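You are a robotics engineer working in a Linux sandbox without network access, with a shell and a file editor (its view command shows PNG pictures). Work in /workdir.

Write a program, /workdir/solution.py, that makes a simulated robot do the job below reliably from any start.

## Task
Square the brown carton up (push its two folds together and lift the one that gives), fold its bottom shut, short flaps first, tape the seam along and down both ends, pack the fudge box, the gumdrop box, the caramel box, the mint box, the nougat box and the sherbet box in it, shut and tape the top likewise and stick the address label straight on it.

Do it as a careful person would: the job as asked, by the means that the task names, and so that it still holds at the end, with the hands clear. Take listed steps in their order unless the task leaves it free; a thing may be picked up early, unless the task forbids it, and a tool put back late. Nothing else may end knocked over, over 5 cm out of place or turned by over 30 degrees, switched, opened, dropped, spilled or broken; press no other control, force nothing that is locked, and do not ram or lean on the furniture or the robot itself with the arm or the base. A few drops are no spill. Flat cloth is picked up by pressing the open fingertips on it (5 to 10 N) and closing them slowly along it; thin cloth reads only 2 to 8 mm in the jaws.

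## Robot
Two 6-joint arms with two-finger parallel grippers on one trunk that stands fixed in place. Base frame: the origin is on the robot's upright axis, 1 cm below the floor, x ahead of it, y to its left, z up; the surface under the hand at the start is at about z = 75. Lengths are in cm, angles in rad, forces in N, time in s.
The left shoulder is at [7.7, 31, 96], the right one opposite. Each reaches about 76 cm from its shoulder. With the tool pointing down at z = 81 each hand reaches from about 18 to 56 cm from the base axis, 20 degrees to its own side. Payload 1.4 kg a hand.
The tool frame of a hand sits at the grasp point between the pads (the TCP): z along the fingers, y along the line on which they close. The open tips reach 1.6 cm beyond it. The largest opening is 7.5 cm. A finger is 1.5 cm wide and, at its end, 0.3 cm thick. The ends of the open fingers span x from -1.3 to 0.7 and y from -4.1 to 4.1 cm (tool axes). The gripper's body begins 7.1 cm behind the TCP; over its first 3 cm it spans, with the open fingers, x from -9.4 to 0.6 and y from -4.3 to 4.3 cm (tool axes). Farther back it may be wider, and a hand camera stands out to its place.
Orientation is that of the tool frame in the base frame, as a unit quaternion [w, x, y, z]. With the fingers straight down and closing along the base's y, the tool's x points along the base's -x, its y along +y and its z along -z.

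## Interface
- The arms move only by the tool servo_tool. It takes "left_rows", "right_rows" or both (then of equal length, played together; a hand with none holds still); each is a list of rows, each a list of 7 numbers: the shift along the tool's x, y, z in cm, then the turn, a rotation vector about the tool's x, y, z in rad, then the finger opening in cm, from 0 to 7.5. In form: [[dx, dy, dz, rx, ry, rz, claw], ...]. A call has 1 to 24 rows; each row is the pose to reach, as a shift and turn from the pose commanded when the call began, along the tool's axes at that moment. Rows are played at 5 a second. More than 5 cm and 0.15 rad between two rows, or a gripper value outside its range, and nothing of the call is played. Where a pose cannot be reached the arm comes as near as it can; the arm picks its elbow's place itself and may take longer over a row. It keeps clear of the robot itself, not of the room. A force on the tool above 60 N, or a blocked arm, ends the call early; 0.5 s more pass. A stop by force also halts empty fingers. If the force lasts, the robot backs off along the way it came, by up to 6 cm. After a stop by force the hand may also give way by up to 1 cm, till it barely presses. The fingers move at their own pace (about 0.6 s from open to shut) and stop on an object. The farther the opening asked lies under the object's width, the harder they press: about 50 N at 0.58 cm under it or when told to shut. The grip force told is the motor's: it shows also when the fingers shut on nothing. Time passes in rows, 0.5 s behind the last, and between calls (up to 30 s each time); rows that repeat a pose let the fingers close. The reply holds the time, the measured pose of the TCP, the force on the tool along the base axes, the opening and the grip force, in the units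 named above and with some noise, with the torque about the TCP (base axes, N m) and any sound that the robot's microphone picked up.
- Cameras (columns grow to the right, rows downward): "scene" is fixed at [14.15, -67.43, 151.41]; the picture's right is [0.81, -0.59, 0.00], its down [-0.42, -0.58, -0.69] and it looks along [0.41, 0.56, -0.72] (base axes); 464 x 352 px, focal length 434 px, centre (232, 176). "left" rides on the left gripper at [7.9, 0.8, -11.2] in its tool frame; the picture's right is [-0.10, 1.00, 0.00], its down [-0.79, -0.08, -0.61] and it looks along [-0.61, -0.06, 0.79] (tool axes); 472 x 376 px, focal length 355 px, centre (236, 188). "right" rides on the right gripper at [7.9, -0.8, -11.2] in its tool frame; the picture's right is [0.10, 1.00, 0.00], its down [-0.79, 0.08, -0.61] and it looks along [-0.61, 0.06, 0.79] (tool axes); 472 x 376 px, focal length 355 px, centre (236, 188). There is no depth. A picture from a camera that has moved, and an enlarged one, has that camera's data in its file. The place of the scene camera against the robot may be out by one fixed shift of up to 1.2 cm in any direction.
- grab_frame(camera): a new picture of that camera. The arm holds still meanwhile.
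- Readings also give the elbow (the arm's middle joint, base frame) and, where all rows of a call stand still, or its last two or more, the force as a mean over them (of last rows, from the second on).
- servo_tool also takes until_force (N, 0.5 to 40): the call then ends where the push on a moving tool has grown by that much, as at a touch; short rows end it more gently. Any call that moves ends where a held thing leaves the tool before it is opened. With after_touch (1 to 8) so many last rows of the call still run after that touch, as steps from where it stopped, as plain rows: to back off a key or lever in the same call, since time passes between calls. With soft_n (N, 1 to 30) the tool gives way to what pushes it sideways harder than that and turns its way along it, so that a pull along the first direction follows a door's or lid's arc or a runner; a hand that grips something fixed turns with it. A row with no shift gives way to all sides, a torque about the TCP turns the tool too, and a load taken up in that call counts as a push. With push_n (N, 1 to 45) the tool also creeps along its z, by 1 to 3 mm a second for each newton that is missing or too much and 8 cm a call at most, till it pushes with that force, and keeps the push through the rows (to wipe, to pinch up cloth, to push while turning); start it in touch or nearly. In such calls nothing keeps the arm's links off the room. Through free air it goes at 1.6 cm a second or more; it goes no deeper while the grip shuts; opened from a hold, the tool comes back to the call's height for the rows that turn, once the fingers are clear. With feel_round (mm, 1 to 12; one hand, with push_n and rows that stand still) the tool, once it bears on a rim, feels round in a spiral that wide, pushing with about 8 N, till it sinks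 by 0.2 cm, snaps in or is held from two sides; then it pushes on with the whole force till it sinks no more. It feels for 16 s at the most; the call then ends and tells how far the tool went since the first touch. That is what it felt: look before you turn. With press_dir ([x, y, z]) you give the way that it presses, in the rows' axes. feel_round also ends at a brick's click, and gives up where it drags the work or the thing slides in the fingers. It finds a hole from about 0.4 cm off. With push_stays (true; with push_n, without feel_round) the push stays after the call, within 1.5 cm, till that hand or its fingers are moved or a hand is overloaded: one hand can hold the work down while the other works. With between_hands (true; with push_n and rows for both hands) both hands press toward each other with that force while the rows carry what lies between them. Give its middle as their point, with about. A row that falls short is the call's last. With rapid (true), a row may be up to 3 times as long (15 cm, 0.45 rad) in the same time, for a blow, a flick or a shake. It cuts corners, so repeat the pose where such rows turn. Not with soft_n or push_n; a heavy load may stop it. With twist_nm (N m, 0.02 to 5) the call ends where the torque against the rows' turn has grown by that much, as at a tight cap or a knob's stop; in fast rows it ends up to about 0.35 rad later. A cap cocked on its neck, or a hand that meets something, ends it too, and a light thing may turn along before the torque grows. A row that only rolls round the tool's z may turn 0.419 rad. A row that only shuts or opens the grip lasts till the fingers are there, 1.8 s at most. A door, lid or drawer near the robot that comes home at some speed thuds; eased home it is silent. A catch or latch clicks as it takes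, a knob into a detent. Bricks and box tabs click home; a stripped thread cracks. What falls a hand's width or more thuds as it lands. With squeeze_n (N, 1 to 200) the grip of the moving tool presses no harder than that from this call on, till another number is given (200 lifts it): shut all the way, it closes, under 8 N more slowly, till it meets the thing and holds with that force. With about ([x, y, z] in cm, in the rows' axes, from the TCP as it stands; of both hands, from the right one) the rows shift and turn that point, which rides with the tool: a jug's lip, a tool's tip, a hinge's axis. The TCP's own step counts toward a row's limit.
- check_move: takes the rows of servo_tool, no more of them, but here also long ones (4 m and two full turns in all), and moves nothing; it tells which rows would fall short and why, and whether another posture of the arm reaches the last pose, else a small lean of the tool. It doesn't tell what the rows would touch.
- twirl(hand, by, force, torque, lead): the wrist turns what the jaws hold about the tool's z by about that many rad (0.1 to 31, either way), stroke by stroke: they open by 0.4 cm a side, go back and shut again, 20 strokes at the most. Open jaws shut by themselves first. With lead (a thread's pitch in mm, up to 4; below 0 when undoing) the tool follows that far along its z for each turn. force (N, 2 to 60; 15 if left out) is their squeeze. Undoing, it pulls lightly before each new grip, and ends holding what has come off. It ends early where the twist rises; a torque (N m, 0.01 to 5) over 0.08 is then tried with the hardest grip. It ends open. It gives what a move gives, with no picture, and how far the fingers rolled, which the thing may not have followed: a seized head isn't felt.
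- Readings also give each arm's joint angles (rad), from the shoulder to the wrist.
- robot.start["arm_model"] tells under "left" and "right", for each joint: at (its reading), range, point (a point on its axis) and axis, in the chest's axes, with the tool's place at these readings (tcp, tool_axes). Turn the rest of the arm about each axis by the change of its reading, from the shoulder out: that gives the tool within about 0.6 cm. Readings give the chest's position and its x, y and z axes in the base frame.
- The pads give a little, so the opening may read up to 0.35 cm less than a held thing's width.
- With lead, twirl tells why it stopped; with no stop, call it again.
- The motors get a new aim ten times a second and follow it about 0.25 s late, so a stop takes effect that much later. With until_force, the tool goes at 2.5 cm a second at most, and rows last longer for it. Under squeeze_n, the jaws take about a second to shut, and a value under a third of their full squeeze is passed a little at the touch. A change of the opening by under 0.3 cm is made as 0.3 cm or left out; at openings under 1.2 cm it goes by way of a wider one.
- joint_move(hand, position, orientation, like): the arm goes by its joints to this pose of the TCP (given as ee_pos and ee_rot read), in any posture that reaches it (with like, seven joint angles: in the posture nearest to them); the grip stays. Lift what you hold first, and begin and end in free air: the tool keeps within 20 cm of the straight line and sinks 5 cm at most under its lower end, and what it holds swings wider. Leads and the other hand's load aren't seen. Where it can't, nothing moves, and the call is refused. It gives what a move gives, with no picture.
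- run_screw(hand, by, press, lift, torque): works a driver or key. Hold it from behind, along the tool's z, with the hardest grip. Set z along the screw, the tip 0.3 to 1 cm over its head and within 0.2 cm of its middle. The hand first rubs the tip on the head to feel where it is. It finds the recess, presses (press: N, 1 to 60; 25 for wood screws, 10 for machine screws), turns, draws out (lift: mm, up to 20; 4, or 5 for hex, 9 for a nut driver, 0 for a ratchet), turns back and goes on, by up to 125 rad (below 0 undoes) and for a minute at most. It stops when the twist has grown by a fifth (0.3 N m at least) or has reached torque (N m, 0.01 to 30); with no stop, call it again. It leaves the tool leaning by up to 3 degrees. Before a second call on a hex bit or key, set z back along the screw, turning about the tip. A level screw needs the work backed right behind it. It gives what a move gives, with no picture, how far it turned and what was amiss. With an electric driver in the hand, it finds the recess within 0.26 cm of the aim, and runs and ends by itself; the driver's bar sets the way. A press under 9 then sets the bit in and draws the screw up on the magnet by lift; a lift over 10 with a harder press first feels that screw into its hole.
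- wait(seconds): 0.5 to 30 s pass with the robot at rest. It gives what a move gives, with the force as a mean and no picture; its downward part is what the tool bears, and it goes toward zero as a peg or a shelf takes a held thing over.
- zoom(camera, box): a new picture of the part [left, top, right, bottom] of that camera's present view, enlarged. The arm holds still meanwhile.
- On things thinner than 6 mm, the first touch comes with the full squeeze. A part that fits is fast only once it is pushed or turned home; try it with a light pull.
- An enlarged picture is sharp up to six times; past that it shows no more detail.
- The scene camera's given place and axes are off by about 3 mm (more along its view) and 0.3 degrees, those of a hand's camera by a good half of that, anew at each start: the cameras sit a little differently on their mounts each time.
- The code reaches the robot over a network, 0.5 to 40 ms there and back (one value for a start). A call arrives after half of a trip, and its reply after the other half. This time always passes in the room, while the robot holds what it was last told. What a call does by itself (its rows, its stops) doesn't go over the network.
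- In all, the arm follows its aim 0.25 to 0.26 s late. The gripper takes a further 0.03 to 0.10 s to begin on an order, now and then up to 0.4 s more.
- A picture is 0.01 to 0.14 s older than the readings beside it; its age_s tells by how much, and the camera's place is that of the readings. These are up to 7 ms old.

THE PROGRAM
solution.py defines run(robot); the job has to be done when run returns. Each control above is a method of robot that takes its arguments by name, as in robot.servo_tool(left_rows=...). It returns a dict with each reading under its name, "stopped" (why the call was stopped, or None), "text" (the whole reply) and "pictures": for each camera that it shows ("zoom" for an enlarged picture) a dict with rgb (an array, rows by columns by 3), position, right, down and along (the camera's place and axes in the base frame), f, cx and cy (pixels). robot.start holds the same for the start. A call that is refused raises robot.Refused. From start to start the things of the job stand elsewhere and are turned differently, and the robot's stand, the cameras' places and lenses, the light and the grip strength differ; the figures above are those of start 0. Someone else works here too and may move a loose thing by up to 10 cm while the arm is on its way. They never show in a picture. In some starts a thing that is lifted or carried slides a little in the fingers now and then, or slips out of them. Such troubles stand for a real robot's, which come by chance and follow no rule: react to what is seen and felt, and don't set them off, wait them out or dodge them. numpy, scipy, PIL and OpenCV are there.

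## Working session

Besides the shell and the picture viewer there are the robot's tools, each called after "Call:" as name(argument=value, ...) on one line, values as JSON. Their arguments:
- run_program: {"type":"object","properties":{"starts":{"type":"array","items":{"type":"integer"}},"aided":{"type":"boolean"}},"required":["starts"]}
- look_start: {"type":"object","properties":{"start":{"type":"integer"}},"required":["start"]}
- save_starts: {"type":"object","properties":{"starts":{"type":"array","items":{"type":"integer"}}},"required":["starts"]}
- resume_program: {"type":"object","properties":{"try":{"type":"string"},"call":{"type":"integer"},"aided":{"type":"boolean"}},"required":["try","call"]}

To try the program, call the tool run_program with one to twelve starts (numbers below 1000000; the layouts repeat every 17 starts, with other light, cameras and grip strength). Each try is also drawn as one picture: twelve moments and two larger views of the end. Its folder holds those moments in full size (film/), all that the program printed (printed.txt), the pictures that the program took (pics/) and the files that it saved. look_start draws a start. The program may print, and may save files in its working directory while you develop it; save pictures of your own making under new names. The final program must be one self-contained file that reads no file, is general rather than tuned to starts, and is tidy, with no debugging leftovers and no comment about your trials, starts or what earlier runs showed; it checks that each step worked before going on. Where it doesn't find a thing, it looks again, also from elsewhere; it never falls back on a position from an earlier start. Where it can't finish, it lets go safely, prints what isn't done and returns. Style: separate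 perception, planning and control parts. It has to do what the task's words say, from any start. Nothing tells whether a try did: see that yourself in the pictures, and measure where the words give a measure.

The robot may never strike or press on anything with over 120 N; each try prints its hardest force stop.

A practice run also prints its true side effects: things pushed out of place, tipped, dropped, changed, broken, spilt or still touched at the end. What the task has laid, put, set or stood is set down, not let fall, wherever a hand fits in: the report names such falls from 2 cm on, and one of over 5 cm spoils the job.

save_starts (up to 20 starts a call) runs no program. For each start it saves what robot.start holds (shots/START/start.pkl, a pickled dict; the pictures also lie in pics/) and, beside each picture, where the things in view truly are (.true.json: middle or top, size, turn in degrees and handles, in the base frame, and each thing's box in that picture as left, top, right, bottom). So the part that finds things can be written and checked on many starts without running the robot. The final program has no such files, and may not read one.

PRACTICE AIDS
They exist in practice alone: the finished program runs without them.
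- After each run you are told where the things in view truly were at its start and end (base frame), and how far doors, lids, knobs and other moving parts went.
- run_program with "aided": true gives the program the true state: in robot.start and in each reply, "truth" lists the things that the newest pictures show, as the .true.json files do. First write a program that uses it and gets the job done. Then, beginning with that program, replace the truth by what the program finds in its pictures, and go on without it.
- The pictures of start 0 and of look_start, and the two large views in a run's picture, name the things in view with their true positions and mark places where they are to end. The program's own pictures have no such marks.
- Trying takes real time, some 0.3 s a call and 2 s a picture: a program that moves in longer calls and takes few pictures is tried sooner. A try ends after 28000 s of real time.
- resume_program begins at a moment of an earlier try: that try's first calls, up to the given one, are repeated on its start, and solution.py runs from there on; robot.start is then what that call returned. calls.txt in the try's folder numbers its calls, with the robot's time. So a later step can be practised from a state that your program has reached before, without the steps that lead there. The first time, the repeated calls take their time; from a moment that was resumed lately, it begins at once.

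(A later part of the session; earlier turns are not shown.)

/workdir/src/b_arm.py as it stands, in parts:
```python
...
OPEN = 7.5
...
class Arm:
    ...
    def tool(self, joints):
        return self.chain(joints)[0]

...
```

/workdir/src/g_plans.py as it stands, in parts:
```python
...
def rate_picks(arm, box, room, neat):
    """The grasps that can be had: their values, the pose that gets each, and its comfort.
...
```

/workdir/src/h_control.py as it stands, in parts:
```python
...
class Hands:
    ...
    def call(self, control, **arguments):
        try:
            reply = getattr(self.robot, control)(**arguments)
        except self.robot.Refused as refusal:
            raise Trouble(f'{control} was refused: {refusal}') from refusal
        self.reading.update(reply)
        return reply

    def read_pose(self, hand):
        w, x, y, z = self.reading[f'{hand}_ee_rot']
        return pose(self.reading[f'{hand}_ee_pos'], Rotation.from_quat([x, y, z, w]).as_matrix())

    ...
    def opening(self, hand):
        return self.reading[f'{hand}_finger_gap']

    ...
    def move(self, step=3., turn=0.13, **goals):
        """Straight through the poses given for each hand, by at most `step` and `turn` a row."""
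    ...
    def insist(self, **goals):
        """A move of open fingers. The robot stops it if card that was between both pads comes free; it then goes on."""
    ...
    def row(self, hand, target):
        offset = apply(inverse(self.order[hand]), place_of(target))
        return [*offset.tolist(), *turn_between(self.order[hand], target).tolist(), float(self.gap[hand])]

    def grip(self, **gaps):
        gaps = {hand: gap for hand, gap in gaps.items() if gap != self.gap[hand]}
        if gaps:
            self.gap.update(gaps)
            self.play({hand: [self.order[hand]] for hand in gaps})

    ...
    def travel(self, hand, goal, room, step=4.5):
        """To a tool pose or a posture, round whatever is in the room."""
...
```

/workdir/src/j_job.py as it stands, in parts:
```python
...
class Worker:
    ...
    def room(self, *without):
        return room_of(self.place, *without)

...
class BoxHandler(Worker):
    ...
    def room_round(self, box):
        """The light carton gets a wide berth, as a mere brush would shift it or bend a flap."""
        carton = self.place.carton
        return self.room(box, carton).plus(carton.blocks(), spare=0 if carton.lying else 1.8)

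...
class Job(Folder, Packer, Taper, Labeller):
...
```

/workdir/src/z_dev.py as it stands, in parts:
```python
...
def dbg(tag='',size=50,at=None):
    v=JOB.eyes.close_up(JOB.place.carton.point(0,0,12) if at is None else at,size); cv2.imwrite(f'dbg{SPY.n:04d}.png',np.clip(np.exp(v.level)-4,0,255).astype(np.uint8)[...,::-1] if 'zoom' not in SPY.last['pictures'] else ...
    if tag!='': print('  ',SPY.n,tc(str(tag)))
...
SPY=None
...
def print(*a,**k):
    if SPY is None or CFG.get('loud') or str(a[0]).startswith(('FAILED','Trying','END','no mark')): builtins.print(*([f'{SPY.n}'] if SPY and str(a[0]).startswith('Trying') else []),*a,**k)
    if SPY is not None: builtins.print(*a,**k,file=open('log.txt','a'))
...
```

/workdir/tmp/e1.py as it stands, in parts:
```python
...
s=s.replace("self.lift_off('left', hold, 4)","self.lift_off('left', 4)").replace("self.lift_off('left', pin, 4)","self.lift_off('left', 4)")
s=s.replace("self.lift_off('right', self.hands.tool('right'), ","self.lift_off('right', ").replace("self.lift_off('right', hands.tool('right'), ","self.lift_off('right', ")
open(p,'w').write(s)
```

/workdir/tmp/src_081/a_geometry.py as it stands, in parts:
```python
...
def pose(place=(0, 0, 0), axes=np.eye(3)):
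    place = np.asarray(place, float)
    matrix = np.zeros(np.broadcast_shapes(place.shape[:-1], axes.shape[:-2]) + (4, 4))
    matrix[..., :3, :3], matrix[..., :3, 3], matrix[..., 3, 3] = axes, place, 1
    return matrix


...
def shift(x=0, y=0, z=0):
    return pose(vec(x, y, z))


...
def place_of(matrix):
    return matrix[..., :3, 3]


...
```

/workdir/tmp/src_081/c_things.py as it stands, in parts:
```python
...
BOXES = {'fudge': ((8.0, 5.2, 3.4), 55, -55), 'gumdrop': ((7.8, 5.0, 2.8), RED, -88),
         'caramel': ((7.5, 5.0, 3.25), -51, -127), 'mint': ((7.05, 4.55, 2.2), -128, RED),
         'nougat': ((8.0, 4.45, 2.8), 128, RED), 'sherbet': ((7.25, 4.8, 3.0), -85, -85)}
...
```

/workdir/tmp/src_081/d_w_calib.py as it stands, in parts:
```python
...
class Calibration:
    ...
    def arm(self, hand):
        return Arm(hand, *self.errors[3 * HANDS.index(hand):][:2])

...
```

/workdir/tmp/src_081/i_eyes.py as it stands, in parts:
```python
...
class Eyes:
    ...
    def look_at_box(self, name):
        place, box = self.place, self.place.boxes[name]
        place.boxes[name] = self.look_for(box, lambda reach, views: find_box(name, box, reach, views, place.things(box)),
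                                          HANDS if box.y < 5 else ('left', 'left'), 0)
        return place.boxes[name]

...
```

```bash
cd /workdir && cat runs/082_start12/printed.txt | cut -c1-330 | head -8; cat > tmp/x.py <<'EOF'
_steps=Job.steps
def _exp(s):
    hands=s.hands; k={42:0,34:1,23:2,28:3}.get(int(SPY.truth['fudge box']['centre'][0]),0); dice=np.random.default_rng(k)
    W=[0]; n=0; ev=[]
    def go(rows,tag,**k):
        t=hands.reading['clock']; r=hands.call('servo_tool',left_rows=rows,**k)
        if 'crack' in r['text']: ev.append(tag)
        if r['stopped']: hands.order['left']=hands.read_pose('left')
        return f"{r['clock']-t:.1f}:{r['left_finger_gap']-W[0]:.2f}/{r['left_finger_force']:.0f}"+('S' if r['stopped'] else '')+('CRACK' if 'crack' in r['text'] else '')
    for name in BOXES:
        try:
            box=s.eyes.look_at_box(name)
            _,picks,comfort=rate_picks(hands.arm['left'],box,s.room_round(box),True); pick=shift(z=.5)@picks[comfort.argmax()]
            hands.grip(left=OPEN); hands.travel('left',shift(z=5)@pick,s.room()); hands.move(left=shift(z=3.5)@pick)
            pick=pose(place_of(shift(z=3.5)@pick-hands.tool('left')))@pick; hands.move(left=pick,step=1.2)
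        except Exception as e: continue
        w=W[0]=min(SPY.truth[name+' box']['size'][:2]); mode=('A2','P','D4','A5')[(k+n)%4]; n+=1; out=[]; w0=[]
        G=lambda g:[[0,0,0,0,0,0,float(g)]]; del ev[:]
        for i in range(36):
            g,sq={'A2':(0,2),'A5':(0,5),'D4':(w-.3,4),'P':(w-.3,4) if i<2 else (np.mean(w0)-.17,200)}[mode]
            o=go(G(g),'close',squeeze_n=sq)
            if i<2: w0.append(hands.opening('left')+min(8,hands.reading['left_finger_force'])/80)
            hands.gap['left']=g
            if i%2: o+='>'+go([hands.row('left',shift(z=z)@pick) for z in (1,2,3,4,4,4,4,4,4,3,2,1,0)],'lift')
            out.append(o); bad=hands.opening('left')<w-.55
            hands.gap['left']=OPEN; go(G(OPEN),'open')
            if bad or ev: break
        print('X',name,w,mode,len(out),','.join(ev) or '-',*out)
        go(G(OPEN),'',squeeze_n=200); hands.move(left=shift(z=5)@pick)
Job.steps=lambda s:_steps(s)[:1]+[('exp',lambda:_exp(s))]
summary=lambda:None
EOF
./build tmp/x.py
```

```text
END width 5.232827020172364 [5.2, 8.0, 3.4]
END 1 2.5:5.14/2.7 2.0:4.66/15.2CRACK 2.3:4.51/3.8 1.8:4.66/0.5 1.7:4.44/1.5 1.8:4.59/1.6 1.7:4.55/3.1 2.5:4.33/4.0 1.8:4.4/3.0 1.9:4.4/4.1 2.0:4.37/4.9 1.9:4.44/2.6 2.5:4.33/6.1
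END pos 5.34>1.3:5.33/0.1 5.24>1.5:5.25/0.0 5.19>1.6:5.25/0.0 5.14>1.3:5.14/0.1 5.14>1.1:5.14/0.1 5.14>1.5:5.14/0.0 5.09>1.5:5.14/0.1 5.09>1.6:5.14/0.2 5.04>1.3:5.03/0.1 5.04>1.5:5.03/0.2 5.04>1.6:5.03/0.0 5.04>1.5:5.03/0.1
END 2 3.7:4.33/5.7 1.7:4.37/3.0 1.3:4.4/2.0 2.1:4.29/6.0 2.2:4.22/5.9 1.5:4.22/5.7 1.5:4.22/5.1 1.5:4.22/5.4 1.5:4.22/5.1 2.0:4.18/6.2 1.3:4.22/5.6 2.1:4.18/5.5 1.5:4.18/5.6
END 3 3.2:4.18/5.2 1.3:4.25/3.1 1.4:4.22/4.1 1.3:4.25/1.6 1.9:4.18/5.9 1.8:4.18/6.9 2.0:4.14/6.1 2.1:4.14/5.9 1.8:4.14/6.2 1.9:4.11/8.0 1.5:4.14/5.8 1.8:4.14/6.3 1.3:4.18/3.4
END 5 3.1:4.18/4.4 2.1:4.11/6.5 1.5:4.14/5.2 1.4:4.11/7.3 1.5:4.14/6.2 1.6:4.11/8.3 1.5:4.11/5.8 1.6:4.14/5.6 1.8:4.11/6.6 1.3:4.11/5.7 1.5:4.11/8.3 1.4:4.11/5.9 1.5:4.11/5.6
```

Call:
run_program(starts=[1,3,11,12], aided=true)

```text
start 1: the program ran to its end; ended at 301 s after 200 calls; force stops 0; side effects: parcel fudge broken; parcel mints broken; picture: runs/087_start1/film.png
truly, at the start (base frame, cm): brown carton middle [46.5, -4.1, 74.3], turned -95.0 degrees; fudge box middle [42.2, 34.6, 75.9], turned 44.0 degrees; brown carton inside top [42.1, -3.7, 83.0], turned -95.0 degrees; gumdrop box middle [64.3, 24.8, 75.6], turned 28.0 degrees; caramel box middle [53.7, 21.0, 75.8], turned -161.0 degrees; mint box middle [40.2, 19.8, 75.3], turned 95.0 degrees; nougat box middle [65.6, -2.1, 75.6], turned 171.0 degrees; sherbet box middle [74.4, 9.6, 75.7], turned -69.0 degrees; address label middle [61.4, -41.0, 81.7], turned -95.0 degrees; brown carton left bottom flap middle [37.8, 0.2, 75.0], turned to 0.0 degrees (shut 90.0, open 0.0); brown carton front bottom flap middle [37.2, -3.3, 74.3], turned to 0.0 degrees (shut 90.0, open 0.0); brown carton left wall middle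 [46.8, -0.6, 75.0], turned to 2.0 degrees (shut 90.0, open 0.0); red tape gun middle [44.2, -52.7, 77.0], turned 5.0 degrees; brown carton left top flap middle [55.8, -1.4, 75.0], turned to 0.0 degrees (shut 90.0, open 0.0); brown carton right bottom flap middle [35.8, -23.7, 74.6], turned to -0.0 degrees (shut 90.0, open 0.0); brown carton back bottom flap middle [35.7, -20.2, 75.3], turned to 0.0 degrees (shut 90.0, open 0.0)
truly, at the end (base frame, cm): brown carton middle [46.5, -4.1, 74.3], turned -95.0 degrees; fudge box middle [42.3, 34.6, 75.9], turned 43.0 degrees; gumdrop box middle [61.5, 30.3, 75.6], turned 40.0 degrees; caramel box middle [53.7, 21.0, 75.8], turned -161.0 degrees; mint box middle [40.3, 19.8, 75.3], turned 94.0 degrees; nougat box middle [65.6, -2.1, 75.6], turned 171.0 degrees; sherbet box middle [74.4, 9.6, 75.7], turned -69.0 degrees; brown carton left top flap middle [55.8, -1.4, 75.0], turned to 0.0 degrees (shut 90.0, open 0.0); brown carton front top flap middle [55.8, -4.9, 74.3], turned to 0.0 degrees (shut 90.0, open 0.0); brown carton left wall middle [46.8, -0.6, 75.0], turned to 2.0 degrees (shut 90.0, open 0.0); brown carton left bottom flap middle [37.8, 0.2, 75.0], turned to 0.0 degrees (shut 90.0, open 0.0); leaflet middle [88.8, -6.2, 87.4], turned -95.0 degrees; brown carton front bottom flap middle [37.2, -3.3, 74.3], turned to 0.0 degrees (shut 90.0, open 0.0); brown carton back top flap middle [54.4, -21.8, 75.3], turned to 0.0 degrees (shut 90.0, open 0.0); brown carton back bottom flap middle [35.7, -20.2, 75.3], turned to 0.0 degrees (shut 90.0, open 0.0)
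truly, parts that move: brown carton left bottom flap turns from 90 (shut) to 0 (open) degrees: 0 at the start, 0 to 0 on the way, 0 at the end; brown carton front bottom flap turns from 90 (shut) to 0 (open) degrees: 0 at the start, 0 to 0 on the way, 0 at the end; brown carton left wall turns from 90 (shut) to 0 (open) degrees: 2 at the start, 2 to 2 on the way, 2 at the end; brown carton left top flap turns from 90 (shut) to 0 (open) degrees: 0 at the start, 0 to 0 on the way, 0 at the end; brown carton right bottom flap turns from 90 (shut) to 0 (open) degrees: -0 at the start, -0 to -0 on the way, -0 at the end; brown carton back bottom flap turns from 90 (shut) to 0 (open) degrees: 0 at the start, 0 to 0 on the way, 0 at the end; brown carton right wall turns from 90 (shut) to 0 (open) degrees: 2 at the start, 2 to 2 on the way, 2 at the end; brown carton back wall turns from 90 (shut) to 0 (open) degrees: 178 at the start, 178 to 178 on the way, 178 at the end

start 3: the program ran to its end; ended at 657 s after 378 calls; force stops 0; side effects: parcel fudge broken; parcel gumdrops broken; parcel caramels broken; picture: runs/087_start3/film.png
truly, at the start (base frame, cm): brown carton middle [49.7, 18.0, 75.0], turned -86.0 degrees; fudge box middle [40.7, 34.8, 76.5], turned 86.0 degrees; brown carton inside top [45.2, 17.6, 83.7], turned -86.0 degrees; gumdrop box middle [27.9, 14.9, 76.2], turned -171.0 degrees; caramel box middle [46.1, 46.8, 76.4], turned -153.0 degrees; mint box middle [56.2, 37.7, 75.9], turned 46.0 degrees; nougat box middle [30.0, 36.3, 76.2], turned -84.0 degrees; sherbet box middle [57.1, 48.2, 76.3], turned -173.0 degrees; address label middle [69.7, -22.1, 82.3], turned -104.0 degrees; brown carton back bottom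 flap middle [41.6, 0.3, 76.0], turned to 0.0 degrees (shut 90.0, open 0.0); brown carton right bottom flap middle [42.2, -3.1, 75.3], turned to -0.0 degrees (shut 90.0, open 0.0); brown carton front bottom flap middle [40.3, 17.3, 75.0], turned to 0.0 degrees (shut 90.0, open 0.0); brown carton left bottom flap middle [40.4, 20.8, 75.7], turned to 0.0 degrees (shut 90.0, open 0.0); brown carton back wall middle [50.9, 1.0, 76.0], turned to 178.0 degrees (shut 90.0, open 0.0); brown carton left wall middle [49.4, 21.5, 75.7], turned to 2.0 degrees (shut 90.0, open 0.0); brown carton back top flap middle [60.3, 1.7, 76.0], turned to 0.0 degrees (shut 90.0, open 0.0)
truly, at the end (base frame, cm): brown carton middle [49.7, 18.0, 75.0], turned -86.0 degrees; fudge box middle [41.4, 33.3, 76.5], turned 89.0 degrees; brown carton inside top [45.2, 17.6, 83.7], turned -86.0 degrees; gumdrop box middle [27.8, 14.2, 76.2], turned -164.0 degrees; caramel box middle [43.9, 46.9, 76.4], turned -150.0 degrees; mint box middle [57.0, 39.1, 75.9], turned 58.0 degrees; nougat box middle [32.9, 37.2, 76.2], turned -79.0 degrees; sherbet box middle [57.2, 48.1, 76.3], turned -179.0 degrees; address label middle [69.7, -22.1, 82.3], turned -104.0 degrees; brown carton left wall middle [49.4, 21.5, 75.7], turned to 2.0 degrees (shut 90.0, open 0.0); brown carton left top flap middle [58.4, 22.1, 75.7], turned to 0.0 degrees (shut 90.0, open 0.0); brown carton front top flap middle [59.0, 18.7, 75.0], turned to 0.0 degrees (shut 90.0, open 0.0); brown carton left bottom flap middle [40.4, 20.8, 75.7], turned to 0.0 degrees (shut 90.0, open 0.0); brown carton front bottom flap middle [40.3, 17.3, 75.0], turned to 0.0 degrees (shut 90.0, open 0.0); leaflet middle [79.2, 10.6, 88.1], turned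 -85.0 degrees; brown carton back wall middle [50.9, 1.0, 76.0], turned to 178.0 degrees (shut 90.0, open 0.0)
truly, parts that move: brown carton back bottom flap turns from 90 (shut) to 0 (open) degrees: 0 at the start, 0 to 0 on the way, 0 at the end; brown carton right bottom flap turns from 90 (shut) to 0 (open) degrees: -0 at the start, -0 to -0 on the way, -0 at the end; brown carton front bottom flap turns from 90 (shut) to 0 (open) degrees: 0 at the start, 0 to 0 on the way, 0 at the end; brown carton left bottom flap turns from 90 (shut) to 0 (open) degrees: 0 at the start, 0 to 0 on the way, 0 at the end; brown carton back wall turns from 90 (shut) to 0 (open) degrees: 178 at the start, 178 to 178 on the way, 178 at the end; brown carton left wall turns from 90 (shut) to 0 (open) degrees: 2 at the start, 2 to 2 on the way, 2 at the end; brown carton back top flap turns from 90 (shut) to 0 (open) degrees: 0 at the start, 0 to 0 on the way, 0 at the end; brown carton left top flap turns from 90 (shut) to 0 (open) degrees: 0 at the start, 0 to 0 on the way, 0 at the end

start 11: the program ran to its end; ended at 708 s after 427 calls; force stops 0; side effects: none; picture: runs/087_start11/film.png
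truly, at the start (base frame, cm): brown carton middle [30.4, -11.6, 74.4], turned -94.0 degrees; fudge box middle [28.5, 24.2, 75.8], turned 90.0 degrees; brown carton inside top [25.9, -11.3, 83.1], turned -94.0 degrees; gumdrop box middle [47.1, 22.3, 75.6], turned -13.0 degrees; caramel box middle [51.7, -19.5, 75.7], turned 85.0 degrees; mint box middle [56.7, 6.0, 75.3], turned -159.0 degrees; nougat box middle [55.8, 17.9, 75.6], turned 116.0 degrees; sherbet box middle [56.7, -3.8, 75.6], turned -142.0 degrees; address label middle [45.9, -48.3, 81.7], turned -94.0 degrees; brown carton back wall middle [29.2, -28.6, 75.4], turned to 178.0 degrees (shut 90.0, open 0.0); brown carton back top flap middle [38.6, -29.2, 75.4], turned to 0.0 degrees (shut 90.0, open 0.0); brown carton right wall middle [29.0, -32.1, 74.7], turned to 2.0 degrees (shut 90.0, open 0.0); brown carton right top flap middle [38.0, -32.7, 74.7], turned to -0.0 degrees (shut 90.0, open 0.0); brown carton front top flap middle [39.7, -12.3, 74.4], turned to 0.0 degrees (shut 90.0, open 0.0); brown carton back bottom flap middle [19.9, -27.9, 75.4], turned to 0.0 degrees (shut 90.0, open 0.0); brown carton left wall middle [30.6, -8.1, 75.1], turned to 2.0 degrees (shut 90.0, open 0.0)
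truly, at the end (base frame, cm): fudge box middle [30.5, 25.8, 75.8], turned 86.0 degrees; gumdrop box middle [48.3, 22.8, 75.6], turned -19.0 degrees; caramel box middle [51.7, -19.5, 75.7], turned 85.0 degrees; mint box middle [48.3, 11.5, 75.3], turned -157.0 degrees; nougat box middle [59.6, 26.9, 75.6], turned 83.0 degrees; sherbet box middle [59.6, -0.2, 75.6], turned -161.0 degrees; address label middle [45.9, -48.3, 81.7], turned -94.0 degrees; brown carton front top flap middle [39.7, -12.3, 74.4], turned to 0.0 degrees (shut 90.0, open 0.0); brown carton left top flap middle [39.6, -8.7, 75.1], turned to 0.0 degrees (shut 90.0, open 0.0); leaflet middle [72.9, -13.0, 87.5], turned -94.0 degrees; brown carton back top flap middle [38.6, -29.2, 75.4], turned to 0.0 degrees (shut 90.0, open 0.0); brown carton left wall middle [30.6, -8.1, 75.1], turned to 2.0 degrees (shut 90.0, open 0.0); brown carton right top flap middle [38.0, -32.7, 74.7], turned to -0.0 degrees (shut 90.0, open 0.0); brown carton back wall middle [29.2, -28.6, 75.4], turned to 178.0 degrees (shut 90.0, open 0.0); brown carton right wall middle [29.0, -32.1, 74.7], turned to 2.0 degrees (shut 90.0, open 0.0); brown carton left bottom flap middle [21.6, -7.5, 75.1], turned to 0.0 degrees (shut 90.0, open 0.0)
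truly, parts that move: brown carton back wall turns from 90 (shut) to 0 (open) degrees: 178 at the start, 178 to 178 on the way, 178 at the end; brown carton back top flap turns from 90 (shut) to 0 (open) degrees: 0 at the start, 0 to 0 on the way, 0 at the end; brown carton right wall turns from 90 (shut) to 0 (open) degrees: 2 at the start, 2 to 2 on the way, 2 at the end; brown carton right top flap turns from 90 (shut) to 0 (open) degrees: -0 at the start, -0 to -0 on the way, -0 at the end; brown carton front top flap turns from 90 (shut) to 0 (open) degrees: 0 at the start, 0 to 0 on the way, 0 at the end; brown carton back bottom flap turns from 90 (shut) to 0 (open) degrees: 0 at the start, 0 to 0 on the way, 0 at the end; brown carton left wall turns from 90 (shut) to 0 (open) degrees: 2 at the start, 2 to 2 on the way, 2 at the end; brown carton right bottom flap turns from 90 (shut) to 0 (open) degrees: -0 at the start, -0 to -0 on the way, -0 at the end

start 12: the program ran to its end; ended at 805 s after 443 calls; force stops 1, the hardest at 60 N; side effects: parcel fudge broken; parcel nougat broken; picture: runs/087_start12/film.png
truly, at the start (base frame, cm): brown carton middle [34.1, -14.7, 74.4], turned -96.0 degrees; fudge box middle [34.0, 10.4, 75.9], turned 105.0 degrees; brown carton inside top [29.7, -14.2, 83.1], turned -96.0 degrees; gumdrop box middle [49.0, 21.6, 75.6], turned -122.0 degrees; caramel box middle [59.3, -8.4, 75.8], turned -159.0 degrees; mint box middle [60.1, 9.9, 75.3], turned -52.0 degrees; nougat box middle [27.5, 20.9, 75.6], turned 156.0 degrees; sherbet box middle [51.2, 4.9, 75.7], turned 179.0 degrees; address label middle [48.0, -51.9, 81.7], turned -96.0 degrees; brown carton left wall middle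 [34.5, -11.2, 75.1], turned to 2.0 degrees (shut 90.0, open 0.0); brown carton back wall middle [32.2, -31.5, 75.4], turned to 178.0 degrees (shut 90.0, open 0.0); brown carton front top flap middle [43.5, -15.7, 74.4], turned to 0.0 degrees (shut 90.0, open 0.0); brown carton front bottom flap middle [24.8, -13.6, 74.4], turned to 0.0 degrees (shut 90.0, open 0.0); brown carton left top flap middle [43.5, -12.2, 75.1], turned to 0.0 degrees (shut 90.0, open 0.0); brown carton left bottom flap middle [25.6, -10.2, 75.1], turned to 0.0 degrees (shut 90.0, open 0.0); brown carton back top flap middle [41.5, -32.6, 75.4], turned to 0.0 degrees (shut 90.0, open 0.0)
truly, at the end (base frame, cm): brown carton middle [34.1, -14.7, 74.4], turned -96.0 degrees; fudge box middle [32.2, 11.4, 75.9], turned 103.0 degrees; brown carton inside top [29.7, -14.2, 83.1], turned -96.0 degrees; gumdrop box middle [42.6, 27.3, 75.6], turned -125.0 degrees; caramel box middle [65.9, -6.5, 75.8], turned -177.0 degrees; mint box middle [67.7, 9.4, 75.3], turned -55.0 degrees; nougat box middle [28.3, 21.3, 75.6], turned 152.0 degrees; sherbet box middle [69.5, 1.4, 75.7], turned -160.0 degrees; brown carton left top flap middle [43.5, -12.2, 75.1], turned to 0.0 degrees (shut 90.0, open 0.0); brown carton front top flap middle [43.5, -15.7, 74.4], turned to 0.0 degrees (shut 90.0, open 0.0); brown carton left wall middle [34.5, -11.2, 75.1], turned to 2.0 degrees (shut 90.0, open 0.0); leaflet middle [79.3, -18.8, 87.5], turned -101.0 degrees; brown carton left bottom flap middle [25.6, -10.2, 75.1], turned to 0.0 degrees (shut 90.0, open 0.0); brown carton front bottom flap middle [24.8, -13.6, 74.4], turned to 0.0 degrees (shut 90.0, open 0.0); brown carton back top flap middle [41.5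, -32.6, 75.4], turned to 0.0 degrees (shut 90.0, open 0.0); brown carton back wall middle [32.2, -31.5, 75.4], turned to 178.0 degrees (shut 90.0, open 0.0)
truly, parts that move: brown carton left wall turns from 90 (shut) to 0 (open) degrees: 2 at the start, 2 to 2 on the way, 2 at the end; brown carton back wall turns from 90 (shut) to 0 (open) degrees: 178 at the start, 178 to 178 on the way, 178 at the end; brown carton front top flap turns from 90 (shut) to 0 (open) degrees: 0 at the start, 0 to 0 on the way, 0 at the end; brown carton front bottom flap turns from 90 (shut) to 0 (open) degrees: 0 at the start, 0 to 0 on the way, 0 at the end; brown carton left top flap turns from 90 (shut) to 0 (open) degrees: 0 at the start, 0 to 0 on the way, 0 at the end; brown carton left bottom flap turns from 90 (shut) to 0 (open) degrees: 0 at the start, 0 to 0 on the way, 0 at the end; brown carton back top flap turns from 90 (shut) to 0 (open) degrees: 0 at the start, 0 to 0 on the way, 0 at the end; brown carton back bottom flap turns from 90 (shut) to 0 (open) degrees: 0 at the start, 0 to 0 on the way, 0 at the end
```

```bash
cd /workdir && for s in 1 3 11 12; do grep ^X runs/087_start$s/log.txt | awk -v s=$s '{printf "s%s %s %s %s n=%s %s |", s,$2,$3,$4,$5,$6; for(i=7;i<=NF;i++) if (i<13 || i>NF-3) printf " %s",$i; print ""}'; done
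```

```text
s1 fudge 5.4 A2 n=1 close | 2.9:-0.54/19CRACK
s1 gumdrop 5.2 P n=36 - | 2.1:0.01/7 2.1:0.01/7>3.1:0.01/5 1.0:-0.03/5 0.9:-0.03/5>3.1:-0.03/5 1.2:-0.15/10 1.1:-0.11/10>3.1:-0.11/10 0.9:-0.03/0>0.8:-0.03/0 0.9:-0.03/0 0.9:-0.03/0>0.8:-0.03/0
s1 mint 4.7 D4 n=1 close | 3.4:-0.29/0SCRACK
s3 fudge 5.1 A2 n=4 lift | 2.3:-0.20/4 2.4:-0.23/5>3.1:-0.23/4 2.6:-0.23/5 2.3:-0.29/11>2.2:-1.97/0SCRACK
s3 gumdrop 4.9 P n=8 close | 2.3:-0.14/5 2.4:-0.14/5>3.1:-0.14/5 1.0:-0.14/5 0.9:-0.14/5>3.2:-0.14/5 0.9:-0.14/6 0.9:-0.12/5>3.1:-0.12/6 0.9:-0.12/6 1.4:-0.23/0SCRACK>3.1:-0.23/0
s3 caramel 4.9 D4 n=19 close | 2.4:0.15/4 2.3:0.09/8>3.2:0.06/8 2.3:0.03/8 2.3:0.00/6>3.1:0.00/6 2.4:-0.03/4 2.3:-0.03/5>3.2:0.03/0 2.4:0.00/6 2.3:0.00/6>3.1:0.00/6 3.3:-0.26/0SCRACK
s3 mint 4.4 A5 n=13 - | 2.7:-0.11/5 2.9:-0.11/5>3.2:-0.11/5 2.9:-0.14/5 2.7:-0.14/5>3.1:-0.14/5 2.7:-0.14/5 2.8:-0.14/6>3.1:-0.14/6 2.7:-0.14/4 3.0:-0.14/5>3.1:-0.14/5 5.6:-4.40/12
s3 nougat 4.3 A2 n=22 - | 2.9:-0.07/2 2.8:-0.07/2>3.1:-0.07/1 2.8:-0.07/2 2.9:-0.07/2>3.2:-0.07/2 2.9:-0.01/3 2.7:-0.04/4>3.1:-0.04/3 2.5:0.48/3>3.1:0.46/3 2.3:0.57/5 2.4:0.72/1>1.7:-0.91/0S
s3 sherbet 4.7 P n=36 - | 2.5:0.23/8 2.3:0.26/5>3.1:0.23/3 1.0:0.20/0 0.9:0.20/0>3.2:0.20/0 0.9:0.20/0 1.1:0.20/0>3.1:0.20/0 0.9:0.20/0>0.8:0.20/0 0.9:0.20/0 0.9:0.20/0>0.7:0.20/0
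s11 fudge 5.0 A5 n=7 - | 2.5:-0.10/4 2.5:-0.10/4>3.1:-0.10/5 2.5:-0.16/8 2.5:-0.10/6>3.2:-0.12/4 2.5:-0.12/3 2.4:-0.14/5>3.1:-0.14/5 5.1:-5.00/0
s11 gumdrop 4.8 A2 n=7 - | 3.2:-0.08/7 3.2:-0.08/6>3.1:-0.08/7 2.8:-0.07/2 3.2:-0.10/7>3.1:-0.08/7 3.5:-0.10/6 2.5:-0.16/22>3.1:-0.10/7 5.1:-4.78/0
s11 mint 4.3 P n=36 - | 3.1:-0.20/0 2.9:-0.39/0>3.1:-0.39/0 0.9:-0.50/0 0.9:-0.50/0>3.1:-0.50/0 1.1:-0.50/0 1.1:-0.50/0>3.1:-0.50/0 0.9:-0.50/0>0.7:-0.50/0 1.0:-0.50/0 1.0:-0.50/0>0.7:-0.50/0
s11 nougat 4.2 D4 n=36 - | 2.9:-0.04/3 2.7:-0.13/10>3.1:-0.11/8 2.9:-0.11/10 2.7:-0.10/10>3.1:-0.08/7 2.7:0.10/4 2.7:0.10/4>3.2:0.10/5 2.7:-0.31/0>0.7:-0.31/0 2.8:-0.31/0 2.9:-0.31/0>0.8:-0.31/0
s11 sherbet 4.6 A5 n=36 - | 2.7:-0.08/8 2.7:-0.05/3>3.1:-0.08/7 2.7:-0.05/4 2.6:-0.05/5>3.1:-0.05/6 2.5:-0.03/5 2.7:-0.01/6>3.1:-0.03/6 3.2:0.08/8>0.7:0.08/8 3.3:0.01/7 2.7:0.03/5>0.7:0.03/4
s12 fudge 5.2 P n=23 close | 2.1:-0.17/9 2.3:-0.20/8>1.0:-0.28/3S 1.0:-0.24/4 1.1:-0.28/7S>3.1:-0.32/7 0.9:-0.24/3 1.1:-0.32/7>3.1:-0.32/7 1.6:-0.32/8S 0.9:-0.24/4>1.5:-0.24/4S 1.2:-0.28/0SCRACK
s12 gumdrop 5.0 D4 n=36 - | 2.4:-0.08/7 2.3:-0.08/7>3.1:-0.08/7 2.3:-0.04/8 2.3:-0.04/7>3.2:-0.08/6 2.3:-0.04/7 3.1:-0.04/6>3.1:-0.04/6 2.3:-0.19/0>3.1:-0.19/0 2.3:-0.19/0 2.3:-0.19/0>3.2:-0.19/0
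s12 caramel 5.0 A5 n=14 - | 2.9:0.03/4 2.3:-0.04/8>3.1:-0.08/6 2.5:-0.08/6 2.3:-0.04/6>3.1:-0.08/6 2.3:-0.04/7 2.9:-0.15/14>3.1:-0.08/6 2.8:0.00/6>3.3:-0.04/4 2.8:0.00/6 5.4:-5.00/2>3.1:-5.00/2
s12 mint 4.5 A2 n=9 - | 3.5:-0.21/4 3.3:-0.21/5>3.1:-0.21/5 2.7:-0.21/5 2.9:-0.21/5>3.2:-0.21/5 2.9:-0.21/5 2.7:-0.21/4>0.7:-0.21/4 3.4:-0.25/4 2.8:-0.25/3>0.7:-0.25/3 5.1:-4.50/0
s12 nougat 4.4 P n=8 lift | 2.7:-0.11/5 2.6:-0.11/4>3.1:-0.11/5 0.9:-0.11/10 0.9:-0.07/7>3.1:-0.11/7 1.2:-0.11/10 0.9:-0.07/7>3.1:-0.07/8 1.1:-0.11/11 0.9:-0.15/10>1.2:-0.22/0SCRACK
s12 sherbet 4.8 D4 n=36 - | 2.5:-0.03/4 2.5:-0.03/5>3.3:-0.03/4 2.3:0.05/4 2.4:0.05/3>3.1:-0.03/5 2.5:0.08/7 3.0:0.05/5>1.3:-0.10/0S 2.1:-0.25/0>3.2:-0.21/0 2.1:-0.47/0 2.2:-0.21/0>3.6:-0.40/3
```

```bash
cd /workdir
cat > tmp/x.py <<'EOF'
_steps=Job.steps
def _exp(s):
    hands=s.hands; k={42:0,34:1}.get(int(SPY.truth['fudge box']['centre'][0]),2); dice=np.random.default_rng(k)
    W=[0]; n=0; ev=[]
    def go(rows,tag,**k):
        t=hands.reading['clock']; r=hands.call('servo_tool',left_rows=rows,**k)
        if 'crack' in r['text']: ev.append(tag)
        if r['stopped']: hands.order['left']=hands.read_pose('left')
        return f"{r['left_finger_gap']-W[0]:.2f}/{r['left_finger_force']:.1f}"+('S' if r['stopped'] else '')+('CRACK' if 'crack' in r['text'] else '')
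    G=lambda *g:[[0,0,0,0,0,0,float(x)] for x in g]
    for name in BOXES:
        w=W[0]=min(SPY.truth[name+' box']['size'][:2]); mode=('G32','GS','G50')[(k+n)%3]; out=[]; del ev[:]
        for i in range(15):
            if i%3==0:
                try:
                    box=s.eyes.look_at_box(name)
                    _,picks,comfort=rate_picks(hands.arm['left'],box,s.room_round(box),True); pick=picks[comfort.argmax()]
                    hands.grip(left=OPEN); hands.travel('left',shift(z=5)@pick,s.room()); hands.move(left=shift(z=3.5)@pick)
                    pick=pose(place_of(shift(z=3.5)@pick-hands.tool('left')))@pick; hands.move(left=pick,step=1.2)
                except Exception as e: break
            g=w+.3+dice.uniform(0,.06); b=.5 if mode=='G50' else .33; o=[go(G(w+1.3,w+.95),'pre',squeeze_n=200)]
            while g>w-.5:
                o.append(go(G(g+b,g),'close'))
                if hands.reading['left_finger_force']>=2.5 or ev: break
                g-=.07
            o=f'{g-w:.2f}='+','.join(o[-3:])
            if mode=='GS': g=0; o+='+'+go(G(0),'squeeze',squeeze_n=5)
            hands.gap['left']=g
            o+='>'+go([hands.row('left',shift(z=z)@pick) for z in (1,2,3,4,4,4,4)],'lift')
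            if i%3==0: dbg('',20,box.place); t=SPY.truth[name+' box']; o+=f"[z{t['foot_top_z'][0]-s.place.table:.1f},t{t['tilt']}]"
            go([hands.row('left',shift(z=z)@pick) for z in (3,2,1,0)],'lift')
            out.append(o); hands.gap['left']=OPEN; go(G(OPEN),'open',squeeze_n=200)
            if i%3==2 or ev: hands.insist(left=shift(z=5)@pick)
            if ev: break
        if out: n+=1; print('X',name,w,mode,len(out),','.join(ev) or '-',*out)
Job.steps=lambda s:_steps(s)[:1]+[('exp',lambda:_exp(s))]
summary=lambda:None
EOF
./build tmp/x.py
```

```text
(no output)
```

Call:
run_program(starts=[1,3,12], aided=true)

```text
start 1: the program ran to its end; ended at 1050 s after 793 calls; force stops 0; side effects: parcel fudge broken; fudge box was let fall 5 cm into its place; caramel box was let fall 5 cm into its place; mint box was let fall 3 cm into its place; picture: runs/088_start1/film.png
truly, at the start (base frame, cm): brown carton middle [46.5, -4.1, 74.3], turned -95.0 degrees; fudge box middle [42.2, 34.6, 75.9], turned 44.0 degrees; brown carton inside top [42.1, -3.7, 83.0], turned -95.0 degrees; gumdrop box middle [64.3, 24.8, 75.6], turned 28.0 degrees; caramel box middle [53.7, 21.0, 75.8], turned -161.0 degrees; mint box middle [40.2, 19.8, 75.3], turned 95.0 degrees; nougat box middle [65.6, -2.1, 75.6], turned 171.0 degrees; sherbet box middle [74.4, 9.6, 75.7], turned -69.0 degrees; address label middle [61.4, -41.0, 81.7], turned -95.0 degrees; brown carton left bottom flap middle [37.8, 0.2, 75.0], turned to 0.0 degrees (shut 90.0, open 0.0); brown carton front bottom flap middle [37.2, -3.3, 74.3], turned to 0.0 degrees (shut 90.0, open 0.0); brown carton left wall middle [46.8, -0.6, 75.0], turned to 2.0 degrees (shut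 90.0, open 0.0); red tape gun middle [44.2, -52.7, 77.0], turned 5.0 degrees; brown carton left top flap middle [55.8, -1.4, 75.0], turned to 0.0 degrees (shut 90.0, open 0.0); brown carton right bottom flap middle [35.8, -23.7, 74.6], turned to -0.0 degrees (shut 90.0, open 0.0); brown carton back bottom flap middle [35.7, -20.2, 75.3], turned to 0.0 degrees (shut 90.0, open 0.0)
truly, at the end (base frame, cm): brown carton middle [46.5, -4.1, 74.3], turned -95.0 degrees; fudge box middle [42.1, 36.0, 75.9], turned 52.0 degrees; brown carton inside top [42.1, -3.7, 83.0], turned -95.0 degrees; gumdrop box middle [64.1, 24.7, 75.6], turned 27.0 degrees; caramel box middle [52.9, 26.9, 75.8], turned -133.0 degrees; mint box middle [40.4, 19.7, 75.3], turned 90.0 degrees; nougat box middle [65.6, -2.1, 75.6], turned 171.0 degrees; sherbet box middle [74.4, 9.6, 75.7], turned -69.0 degrees; brown carton front top flap middle [55.8, -4.9, 74.3], turned to 0.0 degrees (shut 90.0, open 0.0); brown carton back top flap middle [54.4, -21.8, 75.3], turned to 0.0 degrees (shut 90.0, open 0.0); brown carton left top flap middle [55.8, -1.4, 75.0], turned to 0.0 degrees (shut 90.0, open 0.0); brown carton back wall middle [45.0, -21.0, 75.3], turned to 178.0 degrees (shut 90.0, open 0.0); brown carton left wall middle [46.8, -0.6, 75.0], turned to 2.0 degrees (shut 90.0, open 0.0); brown carton front bottom flap middle [37.2, -3.3, 74.3], turned to 0.0 degrees (shut 90.0, open 0.0); brown carton back bottom flap middle [35.7, -20.2, 75.3], turned to 0.0 degrees (shut 90.0, open 0.0); brown carton left bottom flap middle [37.8, 0.2, 75.0], turned to 0.0 degrees (shut 90.0, open 0.0)
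truly, parts that move: brown carton left bottom flap turns from 90 (shut) to 0 (open) degrees: 0 at the start, 0 to 0 on the way, 0 at the end; brown carton front bottom flap turns from 90 (shut) to 0 (open) degrees: 0 at the start, 0 to 0 on the way, 0 at the end; brown carton left wall turns from 90 (shut) to 0 (open) degrees: 2 at the start, 2 to 2 on the way, 2 at the end; brown carton left top flap turns from 90 (shut) to 0 (open) degrees: 0 at the start, 0 to 0 on the way, 0 at the end; brown carton right bottom flap turns from 90 (shut) to 0 (open) degrees: -0 at the start, -0 to -0 on the way, -0 at the end; brown carton back bottom flap turns from 90 (shut) to 0 (open) degrees: 0 at the start, 0 to 0 on the way, 0 at the end; brown carton right wall turns from 90 (shut) to 0 (open) degrees: 2 at the start, 2 to 2 on the way, 2 at the end; brown carton back wall turns from 90 (shut) to 0 (open) degrees: 178 at the start, 178 to 178 on the way, 178 at the end

start 3: the program ran to its end; ended at 1396 s after 1090 calls; force stops 0; side effects: parcel caramels broken; parcel nougat broken; fudge box was let fall 3 cm into its place; gumdrop box was let fall 4 cm into its place; caramel box was let fall 4 cm into its place; sherbet box was let fall 4 cm into its place; picture: runs/088_start3/film.png
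truly, at the start (base frame, cm): brown carton middle [49.7, 18.0, 75.0], turned -86.0 degrees; fudge box middle [40.7, 34.8, 76.5], turned 86.0 degrees; brown carton inside top [45.2, 17.6, 83.7], turned -86.0 degrees; gumdrop box middle [27.9, 14.9, 76.2], turned -171.0 degrees; caramel box middle [46.1, 46.8, 76.4], turned -153.0 degrees; mint box middle [56.2, 37.7, 75.9], turned 46.0 degrees; nougat box middle [30.0, 36.3, 76.2], turned -84.0 degrees; sherbet box middle [57.1, 48.2, 76.3], turned -173.0 degrees; address label middle [69.7, -22.1, 82.3], turned -104.0 degrees; brown carton back bottom flap middle [41.6, 0.3, 76.0], turned to 0.0 degrees (shut 90.0, open 0.0); brown carton right bottom flap middle [42.2, -3.1, 75.3], turned to -0.0 degrees (shut 90.0, open 0.0); brown carton front bottom flap middle [40.3, 17.3, 75.0], turned to 0.0 degrees (shut 90.0, open 0.0); brown carton left bottom flap middle [40.4, 20.8, 75.7], turned to 0.0 degrees (shut 90.0, open 0.0); brown carton back wall middle [50.9, 1.0, 76.0], turned to 178.0 degrees (shut 90.0, open 0.0); brown carton left wall middle [49.4, 21.5, 75.7], turned to 2.0 degrees (shut 90.0, open 0.0); brown carton back top flap middle [60.3, 1.7, 76.0], turned to 0.0 degrees (shut 90.0, open 0.0)
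truly, at the end (base frame, cm): brown carton middle [49.7, 18.0, 75.0], turned -86.0 degrees; fudge box middle [38.6, 35.0, 76.5], turned 103.0 degrees; brown carton inside top [45.3, 17.7, 83.7], turned -86.0 degrees; gumdrop box middle [27.3, 12.4, 76.2], turned -143.0 degrees; caramel box middle [44.6, 46.8, 76.4], turned -154.0 degrees; mint box middle [65.8, 36.6, 75.9], turned 59.0 degrees; nougat box middle [30.8, 38.2, 76.2], turned -70.0 degrees; sherbet box middle [69.9, 47.7, 76.2], turned 148.0 degrees; address label middle [69.7, -22.1, 82.3], turned -104.0 degrees; brown carton left top flap middle [58.5, 22.1, 75.6], turned to 0.3 degrees (shut 90.0, open 0.0); brown carton front top flap middle [59.1, 18.7, 75.0], turned to 0.0 degrees (shut 90.0, open 0.0); brown carton left wall middle [49.5, 21.5, 75.7], turned to 2.0 degrees (shut 90.0, open 0.0); leaflet middle [79.2, 10.6, 88.1], turned -85.0 degrees; brown carton left bottom flap middle [40.5, 20.8, 75.7], turned to 0.0 degrees (shut 90.0, open 0.0)
truly, parts that move: brown carton back bottom flap turns from 90 (shut) to 0 (open) degrees: 0 at the start, 0 to 0 on the way, 0 at the end; brown carton right bottom flap turns from 90 (shut) to 0 (open) degrees: -0 at the start, -0 to -0 on the way, -0 at the end; brown carton front bottom flap turns from 90 (shut) to 0 (open) degrees: 0 at the start, 0 to 0 on the way, 0 at the end; brown carton left bottom flap turns from 90 (shut) to 0 (open) degrees: 0 at the start, 0 to 0 on the way, 0 at the end; brown carton back wall turns from 90 (shut) to 0 (open) degrees: 178 at the start, 178 to 178 on the way, 178 at the end; brown carton left wall turns from 90 (shut) to 0 (open) degrees: 2 at the start, 2 to 2 on the way, 2 at the end; brown carton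 back top flap turns from 90 (shut) to 0 (open) degrees: 0 at the start, 0 to 0 on the way, 0 at the end; brown carton left top flap turns from 90 (shut) to 0 (open) degrees: 0 at the start, 0 to 0.3 on the way, 0.3 at the end

start 12: the program ran to its end; ended at 272 s after 176 calls; force stops 0; side effects: parcel fudge broken; parcel gumdrops is still touched; picture: runs/088_start12/film.png
truly, at the start (base frame, cm): brown carton middle [34.1, -14.7, 74.4], turned -96.0 degrees; fudge box middle [34.0, 10.4, 75.9], turned 105.0 degrees; brown carton inside top [29.7, -14.2, 83.1], turned -96.0 degrees; gumdrop box middle [49.0, 21.6, 75.6], turned -122.0 degrees; caramel box middle [59.3, -8.4, 75.8], turned -159.0 degrees; mint box middle [60.1, 9.9, 75.3], turned -52.0 degrees; nougat box middle [27.5, 20.9, 75.6], turned 156.0 degrees; sherbet box middle [51.2, 4.9, 75.7], turned 179.0 degrees; address label middle [48.0, -51.9, 81.7], turned -96.0 degrees; brown carton left wall middle [34.5, -11.2, 75.1], turned to 2.0 degrees (shut 90.0, open 0.0); brown carton back wall middle [32.2, -31.5, 75.4], turned to 178.0 degrees (shut 90.0, open 0.0); brown carton front top flap middle [43.5, -15.7, 74.4], turned to 0.0 degrees (shut 90.0, open 0.0); brown carton front bottom flap middle [24.8, -13.6, 74.4], turned to 0.0 degrees (shut 90.0, open 0.0); brown carton left top flap middle [43.5, -12.2, 75.1], turned to 0.0 degrees (shut 90.0, open 0.0); brown carton left bottom flap middle [25.6, -10.2, 75.1], turned to 0.0 degrees (shut 90.0, open 0.0); brown carton back top flap middle [41.5, -32.6, 75.4], turned to 0.0 degrees (shut 90.0, open 0.0)
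truly, at the end (base frame, cm): brown carton middle [34.1, -14.7, 74.4], turned -96.0 degrees; fudge box middle [34.8, 11.7, 75.9], turned 101.0 degrees; brown carton inside top [29.7, -14.2, 83.1], turned -96.0 degrees; gumdrop box middle [50.0, 22.2, 75.6], turned -121.0 degrees; caramel box middle [59.3, -8.4, 75.8], turned -159.0 degrees; mint box middle [60.1, 9.9, 75.3], turned -52.0 degrees; nougat box middle [27.5, 20.9, 75.6], turned 156.0 degrees; sherbet box middle [51.2, 4.9, 75.7], turned 179.0 degrees; address label middle [48.0, -51.9, 81.7], turned -96.0 degrees; brown carton left top flap middle [43.5, -12.2, 75.1], turned to 0.0 degrees (shut 90.0, open 0.0); brown carton left wall middle [34.5, -11.2, 75.1], turned to 2.0 degrees (shut 90.0, open 0.0); brown carton front top flap middle [43.5, -15.7, 74.4], turned to 0.0 degrees (shut 90.0, open 0.0); brown carton left bottom flap middle [25.6, -10.2, 75.1], turned to 0.0 degrees (shut 90.0, open 0.0); brown carton front bottom flap middle [24.8, -13.6, 74.4], turned to 0.0 degrees (shut 90.0, open 0.0)
truly, parts that move: brown carton left wall turns from 90 (shut) to 0 (open) degrees: 2 at the start, 2 to 2 on the way, 2 at the end; brown carton back wall turns from 90 (shut) to 0 (open) degrees: 178 at the start, 178 to 178 on the way, 178 at the end; brown carton front top flap turns from 90 (shut) to 0 (open) degrees: 0 at the start, 0 to 0 on the way, 0 at the end; brown carton front bottom flap turns from 90 (shut) to 0 (open) degrees: 0 at the start, 0 to 0 on the way, 0 at the end; brown carton left top flap turns from 90 (shut) to 0 (open) degrees: 0 at the start, 0 to 0 on the way, 0 at the end; brown carton left bottom flap turns from 90 (shut) to 0 (open) degrees: 0 at the start, 0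 to 0 on the way, 0 at the end; brown carton back top flap turns from 90 (shut) to 0 (open) degrees: 0 at the start, 0 to 0 on the way, 0 at the end; brown carton back bottom flap turns from 90 (shut) to 0 (open) degrees: 0 at the start, 0 to 0 on the way, 0 at the end
FAILED exp 175 Trouble('servo_tool was refused: row 1 steps farther than a row can; nothing moved') call:1683 < go:3038 < _exp:3061 < <lambda>:3068 < run:3018
```

```bash
cd /workdir; for s in 1 3 12; do grep ^X runs/088_start$s/log.txt | awk -v s=$s '{printf "s%s %s %s %s n=%s %s |", s,$2,$3,$4,$5,$6; for(i=7;i<=NF;i++) if (i<10 || i>NF-2) printf " %s",$i; print ""}'; done
```

```text
s1 fudge 5.4 G32 n=4 close | -0.15=0.00/0.6,-0.04/2.3,-0.12/3.8>-0.12/2.8[z3.1,t3] -0.52=-0.35/0.1,-0.35/0.1,-0.42/0.0>-0.42/0.0 -0.54=-0.38/0.1,-0.38/0.1,-0.46/0.2>-0.46/0.1 -0.05=0.07/0.0,0.00/0.4,0.00/0.0CRACK>0.00/0.1[z-0.1,t0]
s1 gumdrop 5.2 GS n=3 - | -0.56=-0.30/0.0,-0.41/0.0,-0.49/0.0+-5.20/14.0>-5.20/13.8[z-0.0,t0] -0.56=-0.37/0.0,-0.37/0.1,-0.49/0.1+-5.20/6.4>-5.20/6.2 -0.50=-0.30/0.1,-0.37/0.0,-0.37/0.2+-5.12/0.1>-5.12/0.1
s1 caramel 5.2 G50 n=15 - | -0.08=0.12/0.0,-0.03/2.2,-0.03/3.9>-0.07/2.8[z2.3,t3] -0.51=-0.30/0.0,-0.37/0.0,-0.49/0.0>-0.49/0.0 -0.55=-0.37/0.1,-0.37/0.1,-0.49/0.1>-0.49/0.0 -0.54=-0.34/0.0,-0.41/0.0,-0.41/0.0>-0.41/0.0 -0.53=-0.34/0.0,-0.45/0.1,-0.45/0.1>-0.45/0.0
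s1 mint 4.7 G32 n=15 - | -0.57=-0.37/0.0,-0.44/0.1,-0.56/0.0>-0.56/0.0[z-0.1,t0] -0.50=-0.25/0.1,-0.37/0.1,-0.48/0.1>-0.48/0.1 -0.50=-0.29/0.0,-0.41/0.1,-0.41/0.1>-0.41/0.0 -0.52=-0.29/0.0,-0.41/0.1,-0.48/0.0>-0.48/0.0 -0.51=-0.33/0.1,-0.33/0.0,-0.44/0.1>-0.44/0.3
s3 fudge 5.1 G50 n=15 - | -0.17=0.00/0.0,-0.08/1.0,-0.14/3.0>-0.14/2.0[z3.0,t1] -0.52=-0.29/0.0,-0.40/0.1,-0.49/0.1>-0.49/0.1 -0.56=-0.37/0.1,-0.46/0.0,-0.46/0.1>-0.46/0.1 -0.57=-0.37/0.1,-0.37/0.1,-0.49/0.0>-0.49/0.1 -0.51=-0.26/0.1,-0.37/0.0,-0.43/0.0>-0.43/0.0
s3 gumdrop 4.9 G32 n=15 - | -0.15=0.00/0.0,-0.06/2.0,-0.12/5.3>-0.12/4.4[z3.0,t2] -0.55=-0.32/0.0,-0.46/0.0,-0.46/0.1>-0.46/0.0 -0.57=-0.35/0.1,-0.43/0.2,-0.55/0.1>-0.55/0.0 -0.53=-0.35/0.1,-0.43/0.1,-0.43/0.1>-0.43/0.1 -0.53=-0.35/0.0,-0.35/0.0,-0.46/0.1>-0.46/0.0
s3 caramel 4.9 GS n=4 squeeze | -0.11=0.06/0.0,-0.06/1.5,-0.09/3.2+-0.09/3.3>-0.09/3.0[z1.9,t3] -0.56=-0.35/0.0,-0.46/0.1,-0.46/0.0+-4.90/0.0>-4.90/0.0 -0.57=-0.35/0.0,-0.43/0.0,-0.52/0.0+-4.90/16.9>-4.90/16.4 -0.07=0.09/0.0,0.00/1.1,-0.06/2.5+-0.43/4.9CRACK>-0.43/5.1[z2.0,t3]
s3 mint 4.4 G50 n=3 - | -0.08=0.07/0.2,0.01/1.5,-0.05/3.8>-0.11/0.1S[z-0.3,t0] -0.52=-0.25/0.1,-0.37/0.1,-0.48/0.1>-0.51/0.0 -0.51=-0.31/0.1,-0.46/0.1,-0.46/0.0>-0.51/0.0
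s3 nougat 4.3 G32 n=13 close | -0.15=-0.04/0.7,-0.09/1.9,-0.15/3.1S>-0.15/2.8[z2.7,t2] -0.56=-0.38/0.2,-0.36/0.2,-0.47/0.0>-0.47/0.0 -0.51=-0.27/0.0,-0.38/0.0,-0.47/0.0>-0.47/0.1 -0.53=-0.33/0.1,-0.44/0.1,-0.47/0.1>-0.47/0.1 -0.12=-0.01/0.1,-0.01/0.0,-0.15/0.0CRACK>-0.15/0.1[z-0.3,t0]
s3 sherbet 4.7 GS n=3 - | -0.15=0.00/0.2,-0.06/1.9,-0.09/3.3+-0.09/3.5>-0.09/3.2[z0.4,t1] -0.51=-0.35/0.2,-0.35/0.1,-0.44/0.0+-4.70/41.9>-4.70/41.9 -0.56=-0.38/0.0,-0.38/0.1,-0.47/0.1+-4.64/0.1>-4.64/0.0
s12 fudge 5.2 GS n=4 close | -0.09=0.09/0.0,0.02/1.4,-0.06/2.5+-0.09/5.8>-0.13/4.8[z2.1,t3] -0.55=-0.32/0.1,-0.35/0.1,-0.46/0.1+-5.20/4.3>-5.20/4.6 -0.53=-0.35/0.1,-0.43/0.0,-0.43/0.0+-5.20/0.0>-5.20/0.0 0.01=0.17/0.2,0.05/0.2,0.02/0.0CRACK+-0.58/5.3>-0.58/5.6[z1.9,t1]
```

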